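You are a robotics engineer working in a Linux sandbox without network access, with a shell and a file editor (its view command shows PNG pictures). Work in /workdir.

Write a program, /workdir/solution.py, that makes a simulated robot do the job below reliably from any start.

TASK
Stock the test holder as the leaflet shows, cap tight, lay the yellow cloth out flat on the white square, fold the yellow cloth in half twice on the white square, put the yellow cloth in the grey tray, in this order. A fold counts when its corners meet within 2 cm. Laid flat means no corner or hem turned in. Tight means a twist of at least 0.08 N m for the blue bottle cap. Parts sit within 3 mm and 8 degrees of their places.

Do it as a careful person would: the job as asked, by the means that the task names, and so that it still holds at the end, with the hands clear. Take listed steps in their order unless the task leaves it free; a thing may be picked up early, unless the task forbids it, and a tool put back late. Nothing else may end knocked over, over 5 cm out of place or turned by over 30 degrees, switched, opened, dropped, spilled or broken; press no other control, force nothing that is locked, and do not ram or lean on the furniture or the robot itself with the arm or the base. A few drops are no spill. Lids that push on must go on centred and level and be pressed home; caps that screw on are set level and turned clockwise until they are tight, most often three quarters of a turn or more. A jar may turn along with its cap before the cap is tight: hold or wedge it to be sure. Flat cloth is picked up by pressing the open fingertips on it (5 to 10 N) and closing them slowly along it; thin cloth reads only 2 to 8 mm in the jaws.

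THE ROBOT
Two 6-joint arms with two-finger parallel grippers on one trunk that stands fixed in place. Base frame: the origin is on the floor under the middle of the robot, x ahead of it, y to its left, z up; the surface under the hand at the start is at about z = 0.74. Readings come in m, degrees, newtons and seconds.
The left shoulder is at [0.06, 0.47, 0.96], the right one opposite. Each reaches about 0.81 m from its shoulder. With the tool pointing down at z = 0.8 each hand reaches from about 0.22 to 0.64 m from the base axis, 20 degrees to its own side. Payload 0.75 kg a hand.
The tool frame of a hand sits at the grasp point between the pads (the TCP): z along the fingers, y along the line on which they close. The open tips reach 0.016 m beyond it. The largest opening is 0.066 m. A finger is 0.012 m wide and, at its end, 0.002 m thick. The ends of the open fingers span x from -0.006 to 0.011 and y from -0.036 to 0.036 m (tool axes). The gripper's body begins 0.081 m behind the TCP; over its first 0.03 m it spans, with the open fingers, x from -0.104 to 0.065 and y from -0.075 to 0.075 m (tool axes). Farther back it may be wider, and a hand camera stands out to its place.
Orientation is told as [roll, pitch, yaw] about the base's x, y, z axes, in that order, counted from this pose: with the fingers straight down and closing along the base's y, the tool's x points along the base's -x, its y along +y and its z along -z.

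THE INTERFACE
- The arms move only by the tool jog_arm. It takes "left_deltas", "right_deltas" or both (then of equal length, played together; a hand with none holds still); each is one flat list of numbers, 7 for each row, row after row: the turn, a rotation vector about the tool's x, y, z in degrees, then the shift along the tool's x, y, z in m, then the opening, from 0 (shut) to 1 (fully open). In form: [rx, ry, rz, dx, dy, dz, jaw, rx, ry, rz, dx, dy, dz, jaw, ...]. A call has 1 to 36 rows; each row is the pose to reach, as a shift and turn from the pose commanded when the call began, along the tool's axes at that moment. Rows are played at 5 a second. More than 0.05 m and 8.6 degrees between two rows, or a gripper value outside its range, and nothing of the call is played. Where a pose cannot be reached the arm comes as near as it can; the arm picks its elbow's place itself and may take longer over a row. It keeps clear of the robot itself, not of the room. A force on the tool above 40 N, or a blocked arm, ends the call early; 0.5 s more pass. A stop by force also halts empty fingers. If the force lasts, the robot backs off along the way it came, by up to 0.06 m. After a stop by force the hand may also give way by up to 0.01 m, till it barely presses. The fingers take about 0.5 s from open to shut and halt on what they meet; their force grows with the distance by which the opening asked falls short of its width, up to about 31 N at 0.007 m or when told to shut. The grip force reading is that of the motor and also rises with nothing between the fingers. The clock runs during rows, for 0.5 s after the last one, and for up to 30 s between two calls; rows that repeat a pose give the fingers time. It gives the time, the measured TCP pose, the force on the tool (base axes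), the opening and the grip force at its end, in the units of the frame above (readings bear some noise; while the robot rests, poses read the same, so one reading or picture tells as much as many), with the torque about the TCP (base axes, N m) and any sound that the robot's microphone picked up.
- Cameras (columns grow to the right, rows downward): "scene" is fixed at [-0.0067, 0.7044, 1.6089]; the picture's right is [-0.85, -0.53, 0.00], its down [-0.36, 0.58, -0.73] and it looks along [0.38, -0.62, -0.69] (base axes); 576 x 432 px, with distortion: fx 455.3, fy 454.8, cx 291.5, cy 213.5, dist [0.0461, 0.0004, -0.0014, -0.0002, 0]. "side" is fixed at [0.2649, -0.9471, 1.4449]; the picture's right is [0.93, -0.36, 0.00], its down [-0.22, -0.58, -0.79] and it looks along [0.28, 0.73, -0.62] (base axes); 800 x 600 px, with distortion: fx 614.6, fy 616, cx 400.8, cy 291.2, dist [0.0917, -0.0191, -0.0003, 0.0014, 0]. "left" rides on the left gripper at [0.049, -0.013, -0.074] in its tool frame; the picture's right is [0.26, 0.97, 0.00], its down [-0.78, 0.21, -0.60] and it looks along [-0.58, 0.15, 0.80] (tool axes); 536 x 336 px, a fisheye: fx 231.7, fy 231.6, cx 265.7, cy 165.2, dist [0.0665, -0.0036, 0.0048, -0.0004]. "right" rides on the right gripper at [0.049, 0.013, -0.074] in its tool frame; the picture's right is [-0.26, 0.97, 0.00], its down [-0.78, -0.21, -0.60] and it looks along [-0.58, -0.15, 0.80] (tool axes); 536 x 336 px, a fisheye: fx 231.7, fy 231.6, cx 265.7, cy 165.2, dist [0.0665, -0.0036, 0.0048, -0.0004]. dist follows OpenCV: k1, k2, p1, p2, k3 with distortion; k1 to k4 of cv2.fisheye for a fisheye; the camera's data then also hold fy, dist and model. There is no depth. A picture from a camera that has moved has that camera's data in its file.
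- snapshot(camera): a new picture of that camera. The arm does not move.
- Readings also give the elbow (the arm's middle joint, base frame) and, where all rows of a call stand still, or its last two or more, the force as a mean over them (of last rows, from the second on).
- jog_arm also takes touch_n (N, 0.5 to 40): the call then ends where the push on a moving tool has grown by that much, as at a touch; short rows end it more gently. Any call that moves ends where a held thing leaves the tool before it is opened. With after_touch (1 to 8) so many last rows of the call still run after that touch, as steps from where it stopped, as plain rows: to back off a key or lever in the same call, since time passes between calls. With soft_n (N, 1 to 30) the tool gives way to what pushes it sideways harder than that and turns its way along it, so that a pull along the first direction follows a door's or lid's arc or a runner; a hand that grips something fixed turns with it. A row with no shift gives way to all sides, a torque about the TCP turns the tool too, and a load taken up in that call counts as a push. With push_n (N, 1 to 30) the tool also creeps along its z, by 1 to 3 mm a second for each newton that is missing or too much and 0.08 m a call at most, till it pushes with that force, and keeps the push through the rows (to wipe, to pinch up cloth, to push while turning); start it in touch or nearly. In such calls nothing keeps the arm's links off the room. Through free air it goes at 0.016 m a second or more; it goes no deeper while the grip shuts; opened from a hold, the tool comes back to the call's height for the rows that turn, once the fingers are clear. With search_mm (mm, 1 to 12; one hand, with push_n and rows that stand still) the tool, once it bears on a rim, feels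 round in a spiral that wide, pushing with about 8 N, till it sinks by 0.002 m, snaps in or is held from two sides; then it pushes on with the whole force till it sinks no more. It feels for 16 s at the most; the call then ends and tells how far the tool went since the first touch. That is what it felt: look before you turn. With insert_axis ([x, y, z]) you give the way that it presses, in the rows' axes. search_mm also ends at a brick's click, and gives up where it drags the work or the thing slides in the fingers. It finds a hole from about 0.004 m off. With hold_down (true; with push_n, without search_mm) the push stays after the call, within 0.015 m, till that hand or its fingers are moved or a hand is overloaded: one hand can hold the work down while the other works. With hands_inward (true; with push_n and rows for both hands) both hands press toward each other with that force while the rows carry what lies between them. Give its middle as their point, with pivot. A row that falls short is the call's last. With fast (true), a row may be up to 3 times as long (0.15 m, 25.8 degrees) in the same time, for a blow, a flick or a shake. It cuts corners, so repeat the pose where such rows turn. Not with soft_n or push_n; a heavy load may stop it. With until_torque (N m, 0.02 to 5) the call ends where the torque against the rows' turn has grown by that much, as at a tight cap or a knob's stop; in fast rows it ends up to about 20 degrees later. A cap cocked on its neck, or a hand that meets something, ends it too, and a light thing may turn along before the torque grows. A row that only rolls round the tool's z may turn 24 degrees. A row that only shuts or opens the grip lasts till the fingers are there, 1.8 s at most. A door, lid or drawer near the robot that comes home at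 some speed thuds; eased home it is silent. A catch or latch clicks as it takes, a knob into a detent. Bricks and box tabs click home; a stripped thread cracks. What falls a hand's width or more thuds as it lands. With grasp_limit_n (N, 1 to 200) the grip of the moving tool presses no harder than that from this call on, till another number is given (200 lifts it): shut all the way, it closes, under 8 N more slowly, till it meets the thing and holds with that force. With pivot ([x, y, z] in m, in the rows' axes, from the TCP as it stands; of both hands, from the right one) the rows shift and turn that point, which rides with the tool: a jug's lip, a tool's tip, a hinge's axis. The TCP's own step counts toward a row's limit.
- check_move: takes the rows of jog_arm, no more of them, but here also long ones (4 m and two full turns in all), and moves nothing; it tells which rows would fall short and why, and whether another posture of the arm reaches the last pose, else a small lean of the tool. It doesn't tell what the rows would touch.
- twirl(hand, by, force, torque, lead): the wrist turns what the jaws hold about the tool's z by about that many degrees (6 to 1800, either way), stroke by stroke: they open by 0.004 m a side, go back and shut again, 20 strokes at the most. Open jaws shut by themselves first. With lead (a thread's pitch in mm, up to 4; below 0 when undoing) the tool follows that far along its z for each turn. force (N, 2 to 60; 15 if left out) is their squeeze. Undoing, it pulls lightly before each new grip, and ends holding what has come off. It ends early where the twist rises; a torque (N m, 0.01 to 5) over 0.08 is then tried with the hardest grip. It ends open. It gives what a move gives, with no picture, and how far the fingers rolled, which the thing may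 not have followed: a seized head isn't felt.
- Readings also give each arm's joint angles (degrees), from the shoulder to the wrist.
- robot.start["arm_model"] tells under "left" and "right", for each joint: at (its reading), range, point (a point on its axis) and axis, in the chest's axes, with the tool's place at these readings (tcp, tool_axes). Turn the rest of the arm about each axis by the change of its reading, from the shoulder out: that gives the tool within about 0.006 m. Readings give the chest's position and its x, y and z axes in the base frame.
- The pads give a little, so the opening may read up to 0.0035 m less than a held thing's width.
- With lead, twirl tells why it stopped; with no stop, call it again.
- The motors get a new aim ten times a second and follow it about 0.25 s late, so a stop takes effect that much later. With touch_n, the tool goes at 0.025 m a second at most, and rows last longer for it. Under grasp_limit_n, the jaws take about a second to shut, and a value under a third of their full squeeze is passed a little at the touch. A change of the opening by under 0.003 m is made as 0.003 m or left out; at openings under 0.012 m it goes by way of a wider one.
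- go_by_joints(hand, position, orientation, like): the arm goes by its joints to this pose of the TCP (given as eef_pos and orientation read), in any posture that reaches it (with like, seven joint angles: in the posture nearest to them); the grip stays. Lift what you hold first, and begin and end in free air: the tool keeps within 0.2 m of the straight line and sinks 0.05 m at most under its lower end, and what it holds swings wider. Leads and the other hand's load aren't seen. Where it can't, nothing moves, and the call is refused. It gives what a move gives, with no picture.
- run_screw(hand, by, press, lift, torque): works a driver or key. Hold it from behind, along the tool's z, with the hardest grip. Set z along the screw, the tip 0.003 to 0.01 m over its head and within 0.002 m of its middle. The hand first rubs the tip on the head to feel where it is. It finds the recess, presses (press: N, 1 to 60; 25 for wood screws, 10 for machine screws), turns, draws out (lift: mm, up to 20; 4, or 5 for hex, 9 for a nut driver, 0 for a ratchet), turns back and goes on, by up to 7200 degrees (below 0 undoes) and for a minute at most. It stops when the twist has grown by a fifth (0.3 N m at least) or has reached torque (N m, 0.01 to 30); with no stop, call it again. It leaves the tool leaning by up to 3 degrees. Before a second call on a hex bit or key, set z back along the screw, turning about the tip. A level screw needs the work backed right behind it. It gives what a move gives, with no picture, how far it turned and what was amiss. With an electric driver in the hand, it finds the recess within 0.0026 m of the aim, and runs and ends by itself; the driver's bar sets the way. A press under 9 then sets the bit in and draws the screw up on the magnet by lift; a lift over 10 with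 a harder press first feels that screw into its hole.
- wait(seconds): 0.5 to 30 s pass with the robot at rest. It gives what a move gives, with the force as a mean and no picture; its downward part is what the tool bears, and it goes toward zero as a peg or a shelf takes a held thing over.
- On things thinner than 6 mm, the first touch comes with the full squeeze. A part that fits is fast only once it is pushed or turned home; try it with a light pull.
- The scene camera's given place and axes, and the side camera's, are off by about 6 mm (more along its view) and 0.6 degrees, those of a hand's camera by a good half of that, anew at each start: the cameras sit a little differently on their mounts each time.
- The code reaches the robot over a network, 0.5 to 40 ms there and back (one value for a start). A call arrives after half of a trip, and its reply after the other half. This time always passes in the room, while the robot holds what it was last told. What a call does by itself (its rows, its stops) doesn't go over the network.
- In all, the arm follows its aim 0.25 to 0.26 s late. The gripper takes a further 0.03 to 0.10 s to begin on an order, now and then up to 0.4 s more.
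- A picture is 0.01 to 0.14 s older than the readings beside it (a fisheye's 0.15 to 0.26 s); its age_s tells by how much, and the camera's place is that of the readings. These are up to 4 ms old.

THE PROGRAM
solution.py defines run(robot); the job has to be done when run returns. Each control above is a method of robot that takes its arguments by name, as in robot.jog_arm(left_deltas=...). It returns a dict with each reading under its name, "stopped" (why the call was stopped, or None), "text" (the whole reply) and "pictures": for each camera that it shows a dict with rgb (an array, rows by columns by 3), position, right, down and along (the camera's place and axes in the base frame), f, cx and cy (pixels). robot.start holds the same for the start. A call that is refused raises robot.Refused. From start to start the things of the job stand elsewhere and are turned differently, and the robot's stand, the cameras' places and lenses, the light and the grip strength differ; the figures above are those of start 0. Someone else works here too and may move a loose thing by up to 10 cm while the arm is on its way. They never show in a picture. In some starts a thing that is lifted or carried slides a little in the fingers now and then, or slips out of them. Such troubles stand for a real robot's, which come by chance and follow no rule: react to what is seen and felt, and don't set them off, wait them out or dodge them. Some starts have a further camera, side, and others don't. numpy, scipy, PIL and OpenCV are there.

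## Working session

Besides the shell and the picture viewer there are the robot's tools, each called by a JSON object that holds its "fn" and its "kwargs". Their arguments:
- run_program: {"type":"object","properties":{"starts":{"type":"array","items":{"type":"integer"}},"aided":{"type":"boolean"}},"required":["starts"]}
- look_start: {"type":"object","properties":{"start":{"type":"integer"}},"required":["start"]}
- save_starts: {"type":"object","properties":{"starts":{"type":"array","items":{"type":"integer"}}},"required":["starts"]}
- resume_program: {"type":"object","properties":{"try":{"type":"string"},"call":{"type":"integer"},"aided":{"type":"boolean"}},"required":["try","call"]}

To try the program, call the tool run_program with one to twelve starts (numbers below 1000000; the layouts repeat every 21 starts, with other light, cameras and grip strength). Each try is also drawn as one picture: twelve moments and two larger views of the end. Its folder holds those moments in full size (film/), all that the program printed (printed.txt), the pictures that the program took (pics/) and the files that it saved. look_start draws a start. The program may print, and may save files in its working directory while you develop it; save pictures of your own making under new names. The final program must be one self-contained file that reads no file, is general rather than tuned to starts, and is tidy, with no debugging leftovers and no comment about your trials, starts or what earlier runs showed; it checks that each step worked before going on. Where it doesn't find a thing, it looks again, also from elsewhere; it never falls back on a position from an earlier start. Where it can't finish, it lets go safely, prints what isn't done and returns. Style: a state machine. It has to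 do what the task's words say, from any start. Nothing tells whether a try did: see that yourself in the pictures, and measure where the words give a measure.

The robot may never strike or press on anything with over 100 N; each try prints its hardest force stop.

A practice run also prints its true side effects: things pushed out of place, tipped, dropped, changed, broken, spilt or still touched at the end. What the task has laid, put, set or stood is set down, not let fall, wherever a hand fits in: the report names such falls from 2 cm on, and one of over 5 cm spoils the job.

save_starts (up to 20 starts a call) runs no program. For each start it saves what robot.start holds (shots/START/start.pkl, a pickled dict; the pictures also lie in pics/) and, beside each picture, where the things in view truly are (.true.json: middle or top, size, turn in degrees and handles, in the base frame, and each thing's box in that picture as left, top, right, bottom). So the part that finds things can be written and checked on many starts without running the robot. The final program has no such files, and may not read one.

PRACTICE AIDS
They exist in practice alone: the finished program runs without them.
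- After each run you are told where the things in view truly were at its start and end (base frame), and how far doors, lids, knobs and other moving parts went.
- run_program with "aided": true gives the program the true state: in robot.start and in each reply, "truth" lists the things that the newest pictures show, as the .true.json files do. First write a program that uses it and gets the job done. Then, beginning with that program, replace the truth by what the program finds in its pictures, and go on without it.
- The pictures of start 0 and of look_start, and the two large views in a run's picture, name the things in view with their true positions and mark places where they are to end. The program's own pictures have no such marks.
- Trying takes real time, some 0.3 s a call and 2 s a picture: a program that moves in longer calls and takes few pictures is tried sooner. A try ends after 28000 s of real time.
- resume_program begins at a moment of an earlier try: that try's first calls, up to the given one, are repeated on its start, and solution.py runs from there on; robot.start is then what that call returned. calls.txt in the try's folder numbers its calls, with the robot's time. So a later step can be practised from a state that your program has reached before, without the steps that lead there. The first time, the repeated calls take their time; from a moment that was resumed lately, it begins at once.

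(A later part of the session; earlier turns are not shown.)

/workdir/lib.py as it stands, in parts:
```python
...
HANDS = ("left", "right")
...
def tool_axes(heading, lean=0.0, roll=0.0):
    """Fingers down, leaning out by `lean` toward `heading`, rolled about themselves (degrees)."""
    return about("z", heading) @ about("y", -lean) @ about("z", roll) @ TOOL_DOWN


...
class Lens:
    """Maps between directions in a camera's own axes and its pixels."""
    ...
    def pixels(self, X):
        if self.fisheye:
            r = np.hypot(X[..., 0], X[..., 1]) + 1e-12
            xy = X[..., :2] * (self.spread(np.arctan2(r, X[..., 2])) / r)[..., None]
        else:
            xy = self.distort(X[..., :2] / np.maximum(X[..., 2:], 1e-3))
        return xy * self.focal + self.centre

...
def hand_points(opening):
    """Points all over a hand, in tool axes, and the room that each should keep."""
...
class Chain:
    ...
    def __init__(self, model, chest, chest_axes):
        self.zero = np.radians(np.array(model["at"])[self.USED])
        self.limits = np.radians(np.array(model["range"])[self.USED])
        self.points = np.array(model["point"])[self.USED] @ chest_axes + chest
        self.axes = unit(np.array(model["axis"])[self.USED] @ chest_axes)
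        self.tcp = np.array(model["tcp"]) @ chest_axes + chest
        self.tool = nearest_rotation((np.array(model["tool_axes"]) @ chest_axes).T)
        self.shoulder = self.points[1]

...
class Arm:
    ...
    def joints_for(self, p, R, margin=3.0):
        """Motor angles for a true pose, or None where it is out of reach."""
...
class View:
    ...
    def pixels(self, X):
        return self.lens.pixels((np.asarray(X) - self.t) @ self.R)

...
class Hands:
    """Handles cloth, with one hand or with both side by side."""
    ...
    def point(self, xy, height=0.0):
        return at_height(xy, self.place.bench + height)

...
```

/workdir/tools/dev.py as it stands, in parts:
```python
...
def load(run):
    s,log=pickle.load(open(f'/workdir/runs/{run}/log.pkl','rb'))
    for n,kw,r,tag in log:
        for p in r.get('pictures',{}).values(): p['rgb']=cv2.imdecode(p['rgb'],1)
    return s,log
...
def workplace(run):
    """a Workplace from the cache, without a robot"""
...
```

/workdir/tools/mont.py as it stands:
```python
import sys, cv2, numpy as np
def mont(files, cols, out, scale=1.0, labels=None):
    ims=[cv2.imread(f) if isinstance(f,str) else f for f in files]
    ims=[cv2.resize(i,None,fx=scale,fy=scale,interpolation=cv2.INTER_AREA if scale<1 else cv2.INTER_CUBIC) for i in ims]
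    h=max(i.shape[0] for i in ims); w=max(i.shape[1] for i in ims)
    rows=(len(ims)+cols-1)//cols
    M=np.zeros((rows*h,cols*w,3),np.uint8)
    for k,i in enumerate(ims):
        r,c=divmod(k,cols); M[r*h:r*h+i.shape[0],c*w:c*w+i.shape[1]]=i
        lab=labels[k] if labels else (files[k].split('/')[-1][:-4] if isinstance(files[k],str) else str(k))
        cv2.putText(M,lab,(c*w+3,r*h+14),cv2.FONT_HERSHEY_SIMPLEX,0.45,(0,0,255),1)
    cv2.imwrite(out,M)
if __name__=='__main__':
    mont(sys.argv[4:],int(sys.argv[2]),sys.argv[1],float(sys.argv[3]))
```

```bash
cd /workdir; sed 's/np.float64//g; s/array//g; s/  */ /g' runs/026_start30/out.txt | cut -c1-170 | grep -v "^start\|stopped"; cat > tools/ws.py <<'E'
"""montage of tagged snapshots: ws.py run cols"""
import sys; sys.path.insert(0,'/workdir/tools')
from dev import *
s,log=load(sys.argv[1]); ims=[];L=[]; c=np.array(eval(sys.argv[3])) if len(sys.argv)>3 else np.array([0.43,0.03,0.78])
for k,(n,kw,r,tag) in enumerate(log):
    if n=='snapshot' and tag not in ('cloth','survey'):
        p=r['pictures'][kw['camera']]; im=p['rgb'][...,::-1]
        if kw['camera'] in HANDS: im=cv2.resize(im[:270,88:448],(320,240),interpolation=cv2.INTER_AREA)
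        else:
            X=(c-p['position'])@np.stack([p['right'],p['down'],p['along']],1); u,v=Lens(p).pixels(X); h=0.2/X[2]*p['f']; z=160/h
            im=cv2.warpAffine(im,np.array([[z,0,160-z*u],[0,z,120-z*v]]),(320,240),flags=cv2.INTER_CUBIC)
        ims.append(np.ascontiguousarray(im)); L.append(f'{k+1} {tag}')
mont(ims,int(sys.argv[2]),'/workdir/view/b.png',labels=L)
E
python3 tools/ws.py 026_start30 6; python3 tools/sh.py 6 266 026_start30
```

```text
13 158.6 area 0.92 True [0.414 0.028] [230. 264.] [20. 4. 6. 9.] 
 true (0.88, 0.755, [[304, 155, 755], [303, -83, 741], [492, -105, 741], [491, 150, 743]])
 slid [19.012 5.073 3.261] [10.7 -4.8 9.9] None
32 182.3 area 0.94 True [0.392 0.032] [268. 240.] [12. 30. 4. 10.] 
 true (0.9, 0.756, [[281, 162, 754], [297, -82, 741], [494, -104, 741], [490, 150, 741]])
 slid [ -7.481 -15.684 2.145] [ 0.8 -11.3 10. ] None
51 203.7 area 0.92 True [0.392 0.075] [235. 271.] [21. 4. 19. 7.] 
 true (0.89, 0.757, [[293, 216, 753], [272, -36, 741], [493, -74, 741], [486, 175, 744]])
 lay [(([0.486, 0.174]), 84), (([ 0.466, -0.056]), 84)] -1.0
 took 0.04 4.0 [11, 12] [(0.0017, 12, [-1.0, -0.0, 2.0]), (0.002, 12, [2.0, -1.0, 2.0])] [('left', 0.0017, 32.9), ('right', 0.002, 33.0)]
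 stretch 0.228 0.24 0.0017 0.002
 v1 low 64 (0.78, 0.78, [[324, 194, 750], [294, -56, 741], [500, -92, 751], [474, 152, 745]])
 v1 down 67 (0.75, 0.762, [[324, 195, 750], [299, -58, 741], [494, -91, 740], [467, 146, 740]])
 v1 off 73 (0.77, 0.764, [[324, 195, 750], [299, -59, 741], [512, -84, 741], [467, 144, 742]])
89 259.6 area 0.81 True [0.407 0.055] [225. 258.] [13. 3. 50. 7.] 
 true (0.77, 0.764, [[324, 195, 750], [299, -59, 741], [512, -84, 741], [467, 144, 742]])
 lay [(([0.35 , 0.182]), 264), (([ 0.326, -0.048]), 264)] 1.0
 took 0.04 4.0 [15, 13] [(0.0007, 16, [2.0, -0.0, 2.0]), (0.0099, 13, [-0.0, 0.0, 2.0])] [('left', 0.0, 25.9), ('right', 0.0017, 33.2)]
 took 0.056 4.0 [17] [(0.0095, 16, [-1.0, 0.0, 2.0])] [('left', 0.0088, 28.3)]
 stretch 0.232 0.236 0.0088 0.0017
 v2 low 107 (0.83, 0.78, [[329, 168, 751], [327, -89, 752], [546, -83, 741], [528, 167, 741]])
 v2 down 110 (0.81, 0.764, [[334, 164, 741], [334, -86, 741], [546, -83, 741], [528, 167, 741]])
 v2 off 116 (0.9, 0.76, [[308, 167, 741], [303, -91, 741], [546, -83, 741], [528, 167, 741]])
130 334.0 area 0.94 True [0.423 0.039] [263. 243.] [13. 4. 8. 16.] 
 true (0.9, 0.76, [[308, 167, 741], [303, -91, 741], [546, -83, 741], [528, 167, 741]])
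 lay [(([0.5 , 0.156]), 275), (([ 0.518, -0.07 ]), 275)] -1.0
 took 0.04 4.0 [11, 10] [(0.002, 13, [-0.0, -1.0, 2.0]), (0.0017, 13, [1.0, 1.0, 3.0])] [('left', 0.002, 33.6), ('right', 0.0017, 33.3)]
 stretch 0.226 0.238 0.002 0.0017
 v4 low 144 (0.84, 0.767, [[290, 174, 748], [284, -81, 741], [504, -86, 743], [488, 167, 740]])
 v4 off 148 (0.87, 0.763, [[290, 174, 748], [284, -81, 741], [511, -84, 741], [490, 165, 741]])
162 396.2 area 0.93 True [0.402 0.045] [232. 260.] [4. 3. 9. 4.] 
 true (0.87, 0.763, [[290, 174, 748], [284, -81, 741], [511, -84, 741], [490, 165, 741]])
```

View /workdir/view/a.png

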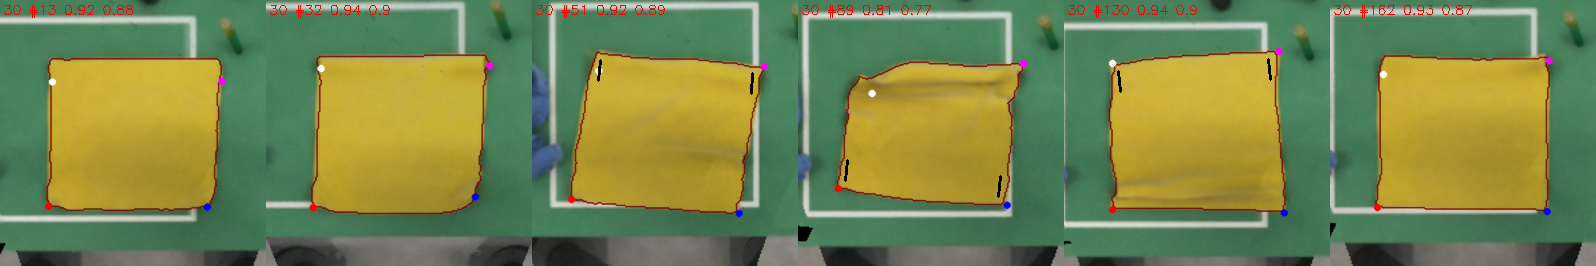

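View /workdir/view/b.png

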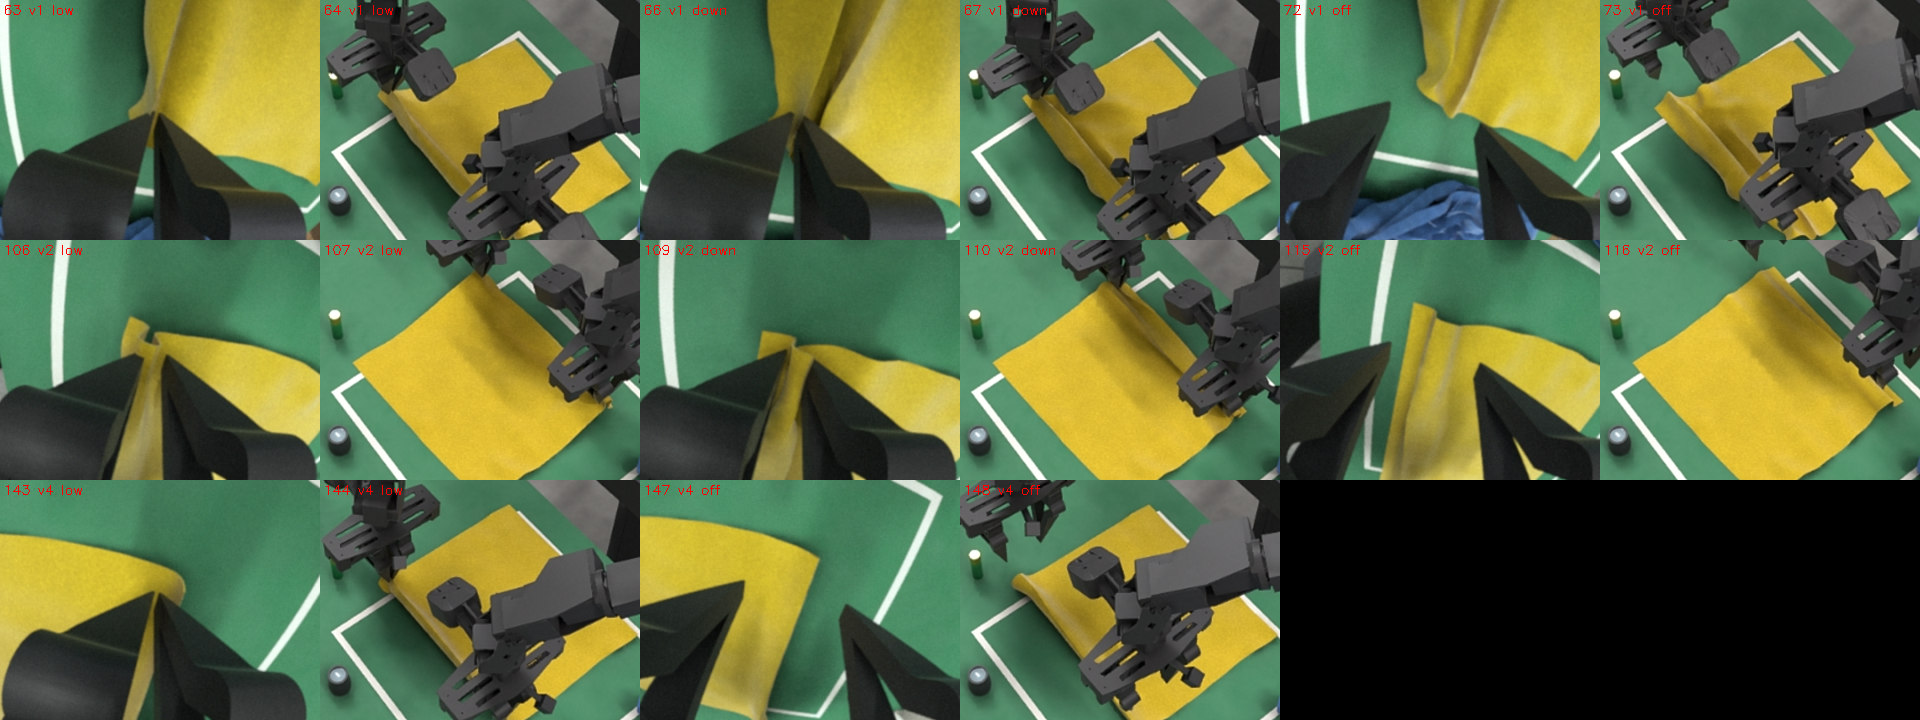

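```bash
cd /workdir && cat > /tmp/t.py <<'E'
import sys; sys.path.insert(0,'/workdir/tools')
from dev import *
import glob
print(sorted(int(f[14:-4]) for f in glob.glob('/workdir/cal/w*.pkl')))
for st in (1,7,12,14):
  W=workplace(st); W.loose=[]; W.heap*=0; H=Hands(W); L,R=W.arms
  print(st,'square',W.square.origin.round(3),'shoulder',R.chain.shoulder.round(3),'off',np.degrees(R.offsets).round(1))
  for x,z in ((0.30,0),(0.41,0),(0.47,0.14),(0.56,0.27)):
    out=[]
    for head in (90,75,60):
      for flip in (0,180):
        best=None
        for y in np.arange(0.22,0.0,-0.004):
            for lean in range(20,88,2):
                Rr=tool_axes(head,lean,flip); p=H.point([x,y],z)-Rr@H.TIP; q=R.joints_for(p,Rr,margin=2.0)
                if q is not None:
                    pts,m=hand_points(0.048); X=pts@Rr.T+p
                    if (X[:,2]-W.bench-m)[m>0].min()>0: best=(round(y,3),lean); break
            if best: break
        out.append(f'h{head}/{flip}: {best}')
    print('  ',x,z,'  '.join(out).replace('np.float64',''))
E
python3 /tmp/t.py
```

```text
[0, 1, 2, 3, 4, 5, 7, 9, 12, 14, 16, 17, 19, 21, 26, 30, 47, 68]
1 square [0.44 0.28 0.74] shoulder [ 0.06 -0.47  0.96] off [-0.6  0.2 -0.1 -0.5  1.5 -2.6]
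   0.3 0 h90/0: ((0.204), 48)  h90/180: ((0.2), 42)  h75/0: ((0.216), 48)  h75/180: ((0.208), 42)  h60/0: ((0.216), 50)  h60/180: ((0.208), 42)
   0.41 0 h90/0: ((0.14), 50)  h90/180: ((0.132), 42)  h75/0: ((0.164), 50)  h75/180: ((0.156), 42)  h60/0: ((0.168), 48)  h60/180: ((0.088), 40)
   0.47 0.14 h90/0: ((0.16), 68)  h90/180: ((0.16), 66)  h75/0: ((0.2), 72)  h75/180: ((0.2), 70)  h60/0: ((0.208), 68)  h60/180: ((0.196), 64)
   0.56 0.27 h90/0: ((0.076), 86)  h90/180: ((0.076), 84)  h75/0: ((0.14), 86)  h75/180: ((0.14), 84)  h60/0: ((0.168), 86)  h60/180: ((0.168), 84)
7 square [0.43 0.29 0.74] shoulder [ 0.06 -0.47  0.96] off [ 0.4 -0.  -0.  -1.1  0.1  0.7]
   0.3 0 h90/0: ((0.208), 50)  h90/180: ((0.2), 42)  h75/0: ((0.22), 50)  h75/180: ((0.212), 42)  h60/0: ((0.216), 50)  h60/180: ((0.208), 42)
   0.41 0 h90/0: ((0.14), 48)  h90/180: ((0.132), 40)  h75/0: ((0.164), 50)  h75/180: ((0.156), 42)  h60/0: ((0.172), 50)  h60/180: ((0.104), 42)
   0.47 0.14 h90/0: ((0.16), 68)  h90/180: ((0.16), 64)  h75/0: ((0.2), 72)  h75/180: ((0.2), 70)  h60/0: ((0.208), 66)  h60/180: ((0.212), 68)
   0.56 0.27 h90/0: ((0.076), 86)  h90/180: ((0.076), 84)  h75/0: ((0.14), 86)  h75/180: ((0.14), 84)  h60/0: ((0.168), 86)  h60/180: ((0.168), 84)
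12 square [0.43 0.29 0.74] shoulder [ 0.06 -0.47  0.96] off [-0.5  0.2 -0.2  1.1  1.  -2.1]
   0.3 0 h90/0: ((0.208), 50)  h90/180: ((0.2), 42)  h75/0: ((0.22), 50)  h75/180: ((0.208), 40)  h60/0: ((0.216), 50)  h60/180: ((0.208), 42)
   0.41 0 h90/0: ((0.14), 50)  h90/180: ((0.132), 40)  h75/0: ((0.164), 50)  h75/180: ((0.156), 42)  h60/0: ((0.172), 50)  h60/180: ((0.096), 42)
   0.47 0.14 h90/0: ((0.16), 68)  h90/180: ((0.16), 66)  h75/0: ((0.2), 72)  h75/180: ((0.2), 70)  h60/0: ((0.208), 66)  h60/180: ((0.2), 66)
   0.56 0.27 h90/0: ((0.076), 86)  h90/180: ((0.076), 84)  h75/0: ((0.14), 86)  h75/180: ((0.14), 84)  h60/0: ((0.168), 86)  h60/180: ((0.168), 84)
14 square [0.44 0.29 0.74] shoulder [ 0.06 -0.47  0.96] off [-0.9  0.   0.   0.9 -0.5 -1. ]
   0.3 0 h90/0: ((0.204), 48)  h90/180: ((0.2), 42)  h75/0: ((0.216), 48)  h75/180: ((0.208), 42)  h60/0: ((0.216), 50)  h60/180: ((0.208), 42)
   0.41 0 h90/0: ((0.14), 50)  h90/180: ((0.132), 42)  h75/0: ((0.164), 50)  h75/180: ((0.156), 42)  h60/0: ((0.168), 48)  h60/180: ((0.1), 42)
   0.47 0.14 h90/0: ((0.16), 68)  h90/180: ((0.16), 66)  h75/0: ((0.2), 72)  h75/180: ((0.2), 70)  h60/0: ((0.212), 70)  h60/180: ((0.208), 68)
   0.56 0.27 h90/0: ((0.076), 86)  h90/180: ((0.076), 84)  h75/0: ((0.14), 86)  h75/180: ((0.14), 84)  h60/0: ((0.168), 86)  h60/180: ((0.168), 84)
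```

```bash
cd /workdir && sed -n 1,140p src/e_scene.py
```

```text
# ---------------------------------------------------------------- finding things on the bench

class Grid:
    """A patch of the bench, seen from above, in square cells."""

    def __init__(self, low, high, cell):
        self.low, self.cell = np.array(low[:2], float), cell
        self.xy = np.stack(np.meshgrid(*(np.arange(low[k], high[k], cell) for k in (0, 1))), -1)
        self.shape = self.xy.shape[:2]

    def read(self, values, X):
        return sample(values.astype(np.float32), (np.asarray(X)[..., :2] - self.low) / self.cell)

    def look(self, view, z):
        """Which cells, raised to a height, a view sees, and their colours."""
        X = at_height(self.xy, z).astype(np.float32)
        uv = view.pixels(X)
        seen = view.sees(X, uv)
        return seen, view.colours(uv[seen])

    def vote(self, views, z, *colours):
        """For each colour, the share of the views that show it at each cell; near views count more."""
        total, weights = np.zeros((len(colours),) + self.shape, np.float32), np.zeros(self.shape, np.float32)
        for view in views:
            seen, rgb = self.look(view, z)
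            weight = np.minimum(0.3 / norm(at_height(self.xy[seen], z) - view.t), 1.0) ** 3
            weights[seen] += weight
            for layer, colour in zip(total, colours):
                layer[seen] += weight * likeness(colour, rgb)
        return total / (weights + 0.15)

    def peaks(self, values, least, apart, most):
        tops = (values >= least) & (values == ndimage.maximum_filter(values, int(apart / self.cell) * 2 + 1))
        cells = np.argwhere(tops)[np.argsort(-values[tops])[:most]]
        return [tuple(cell) for cell in cells]

    def match(self, values, pattern, reach, yaws, most):
        """Places and yaws, best first, at which a pattern (a function of its own x and y) suits a map."""
        steps = np.arange(-int(reach / self.cell), int(reach / self.cell) + 1) * self.cell
        around = at_height(np.stack(np.meshgrid(steps, steps), -1), 0.0)
        scores = []
        for yaw in yaws:
            own = around @ about("z", yaw)
            kernel = pattern(np.abs(own[..., 0]), np.abs(own[..., 1])).astype(np.float32)
            kernel /= np.where(kernel > 0, (kernel > 0).sum(), (kernel < 0).sum())
            scores.append(cv2.filter2D(values, -1, kernel, borderType=cv2.BORDER_CONSTANT))
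        return [(self.xy[cell], yaws[np.argmax([score[cell] for score in scores])])
                for cell in self.peaks(np.max(scores, 0), 0.25, 0.02, most)]


BENCH_GRID = Grid([0.24, -0.78], [0.80, 0.52], 0.003)


def nearest_views(views, point, count=7):
    return sorted((view for view in views if view.sees(point)), key=lambda view: norm(view.t - point))[:count]


class Fixture:
    """A flat thing on the bench: its origin at the bench's height, and its axes."""

    def __init__(self, origin, axes):
        self.origin, self.axes = np.array(origin, float), axes

    def moved(self, p, R):
        return type(self)(p + R @ self.origin, R @ self.axes)

    def place(self, own):
        return self.origin + np.asarray(own) @ self.axes.T

    def own(self, X):
        return (X - self.origin) @ self.axes

    def border(self, half_x, half_y, z):
        """Points along the sides of a rectangle round the origin, and the sides' directions."""
        corners = np.array([[-half_x, -half_y, z], [half_x, -half_y, z], [half_x, half_y, z], [-half_x, half_y, z]])
        sides, share = np.roll(corners, -1, 0) - corners, np.linspace(0.08, 0.92, 16)
        points = corners[:, None] + sides[:, None] * share[:, None]
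        return self.place(points.reshape(-1, 3)), np.repeat(unit(sides), len(share), 0) @ self.axes.T

    def fit(self, views, freedoms, others=(), **options):
        p, R, met = fit_motion(views, lambda view, p, R: self.moved(p, R).lines(view, others), self.origin, freedoms, **options)
        return self.moved(p, R), met

    @classmethod
    def find(cls, views, whiteness, z, grid=BENCH_GRID):
        """The best fitting one in some views, or None."""
        freedoms = shifts(*np.diag([0.01, 0.01, 0.005])) + turns(UP * 5)
        found = [cls(at_height(xy, z), about("z", yaw + flip)).fit(nearest_views(views, at_height(xy, z)), freedoms,
                                                                    reaches=(0.01, 0.007, 0.004, 0.002, 0.001))
                 for xy, yaw in grid.match(whiteness, cls.pattern, cls.REACH, cls.YAWS, 3) for flip in cls.FLIPS]
        best, met = max(found, key=lambda pair: pair[1], default=(None, 0.0))
        return best if met > 0.4 else None


class Square(Fixture):
    """The white square of tape."""

    HALF, TAPE = 0.15, 0.01
    REACH, YAWS, FLIPS = 0.24, range(-45, 45, 5), [0]

    @classmethod
    def pattern(cls, x, y):
        off = np.abs(np.maximum(x, y) - cls.HALF)
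        return (off < 0.005) * 1.0 - ((off > 0.015) & (off < 0.025))

    def lines(self, view, others):
        points, tangents = self.border(self.HALF, self.HALF, 0.0)
        seen = view.sees(points)
        return [(points[seen], tangents[seen], self.TAPE)]


class Tray(Fixture):
    """The grey tray."""

    HALF, WALL, HEIGHT, FLOOR = 0.0875, 0.004, 0.022, 0.003
    REACH, YAWS, FLIPS = 0.15, range(-45, 45, 5), [0]

    @classmethod
    def pattern(cls, x, y):
        out = np.maximum(x, y) - cls.HALF
        return (out < 0) * 1.0 - ((out > 0.003) & (out < 0.015))

    def lines(self, view, others):
        points, tangents = self.border(self.HALF - self.WALL / 2, self.HALF - self.WALL / 2, self.HEIGHT)
        seen = view.sees(points)
        return [(points[seen], tangents[seen], self.WALL)]

    def distance(self, X):
        x, y, z = np.moveaxis(self.own(X), -1, 0)
        off = np.abs(np.maximum(np.abs(x), np.abs(y)) - self.HALF + self.WALL / 2) - self.WALL / 2
        return np.maximum(off, z - self.HEIGHT)


class Holder(Fixture):
    """The test holder: a plate with a socket for each part (x, y, the rim's middle radius and height, in mm)."""

    HALF_X, HALF_Y, PLATE, WALL = 0.038, 0.08, 0.006, 0.003
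    REACH, YAWS, FLIPS = 0.11, range(-90, 90, 6), [0, 180]
```

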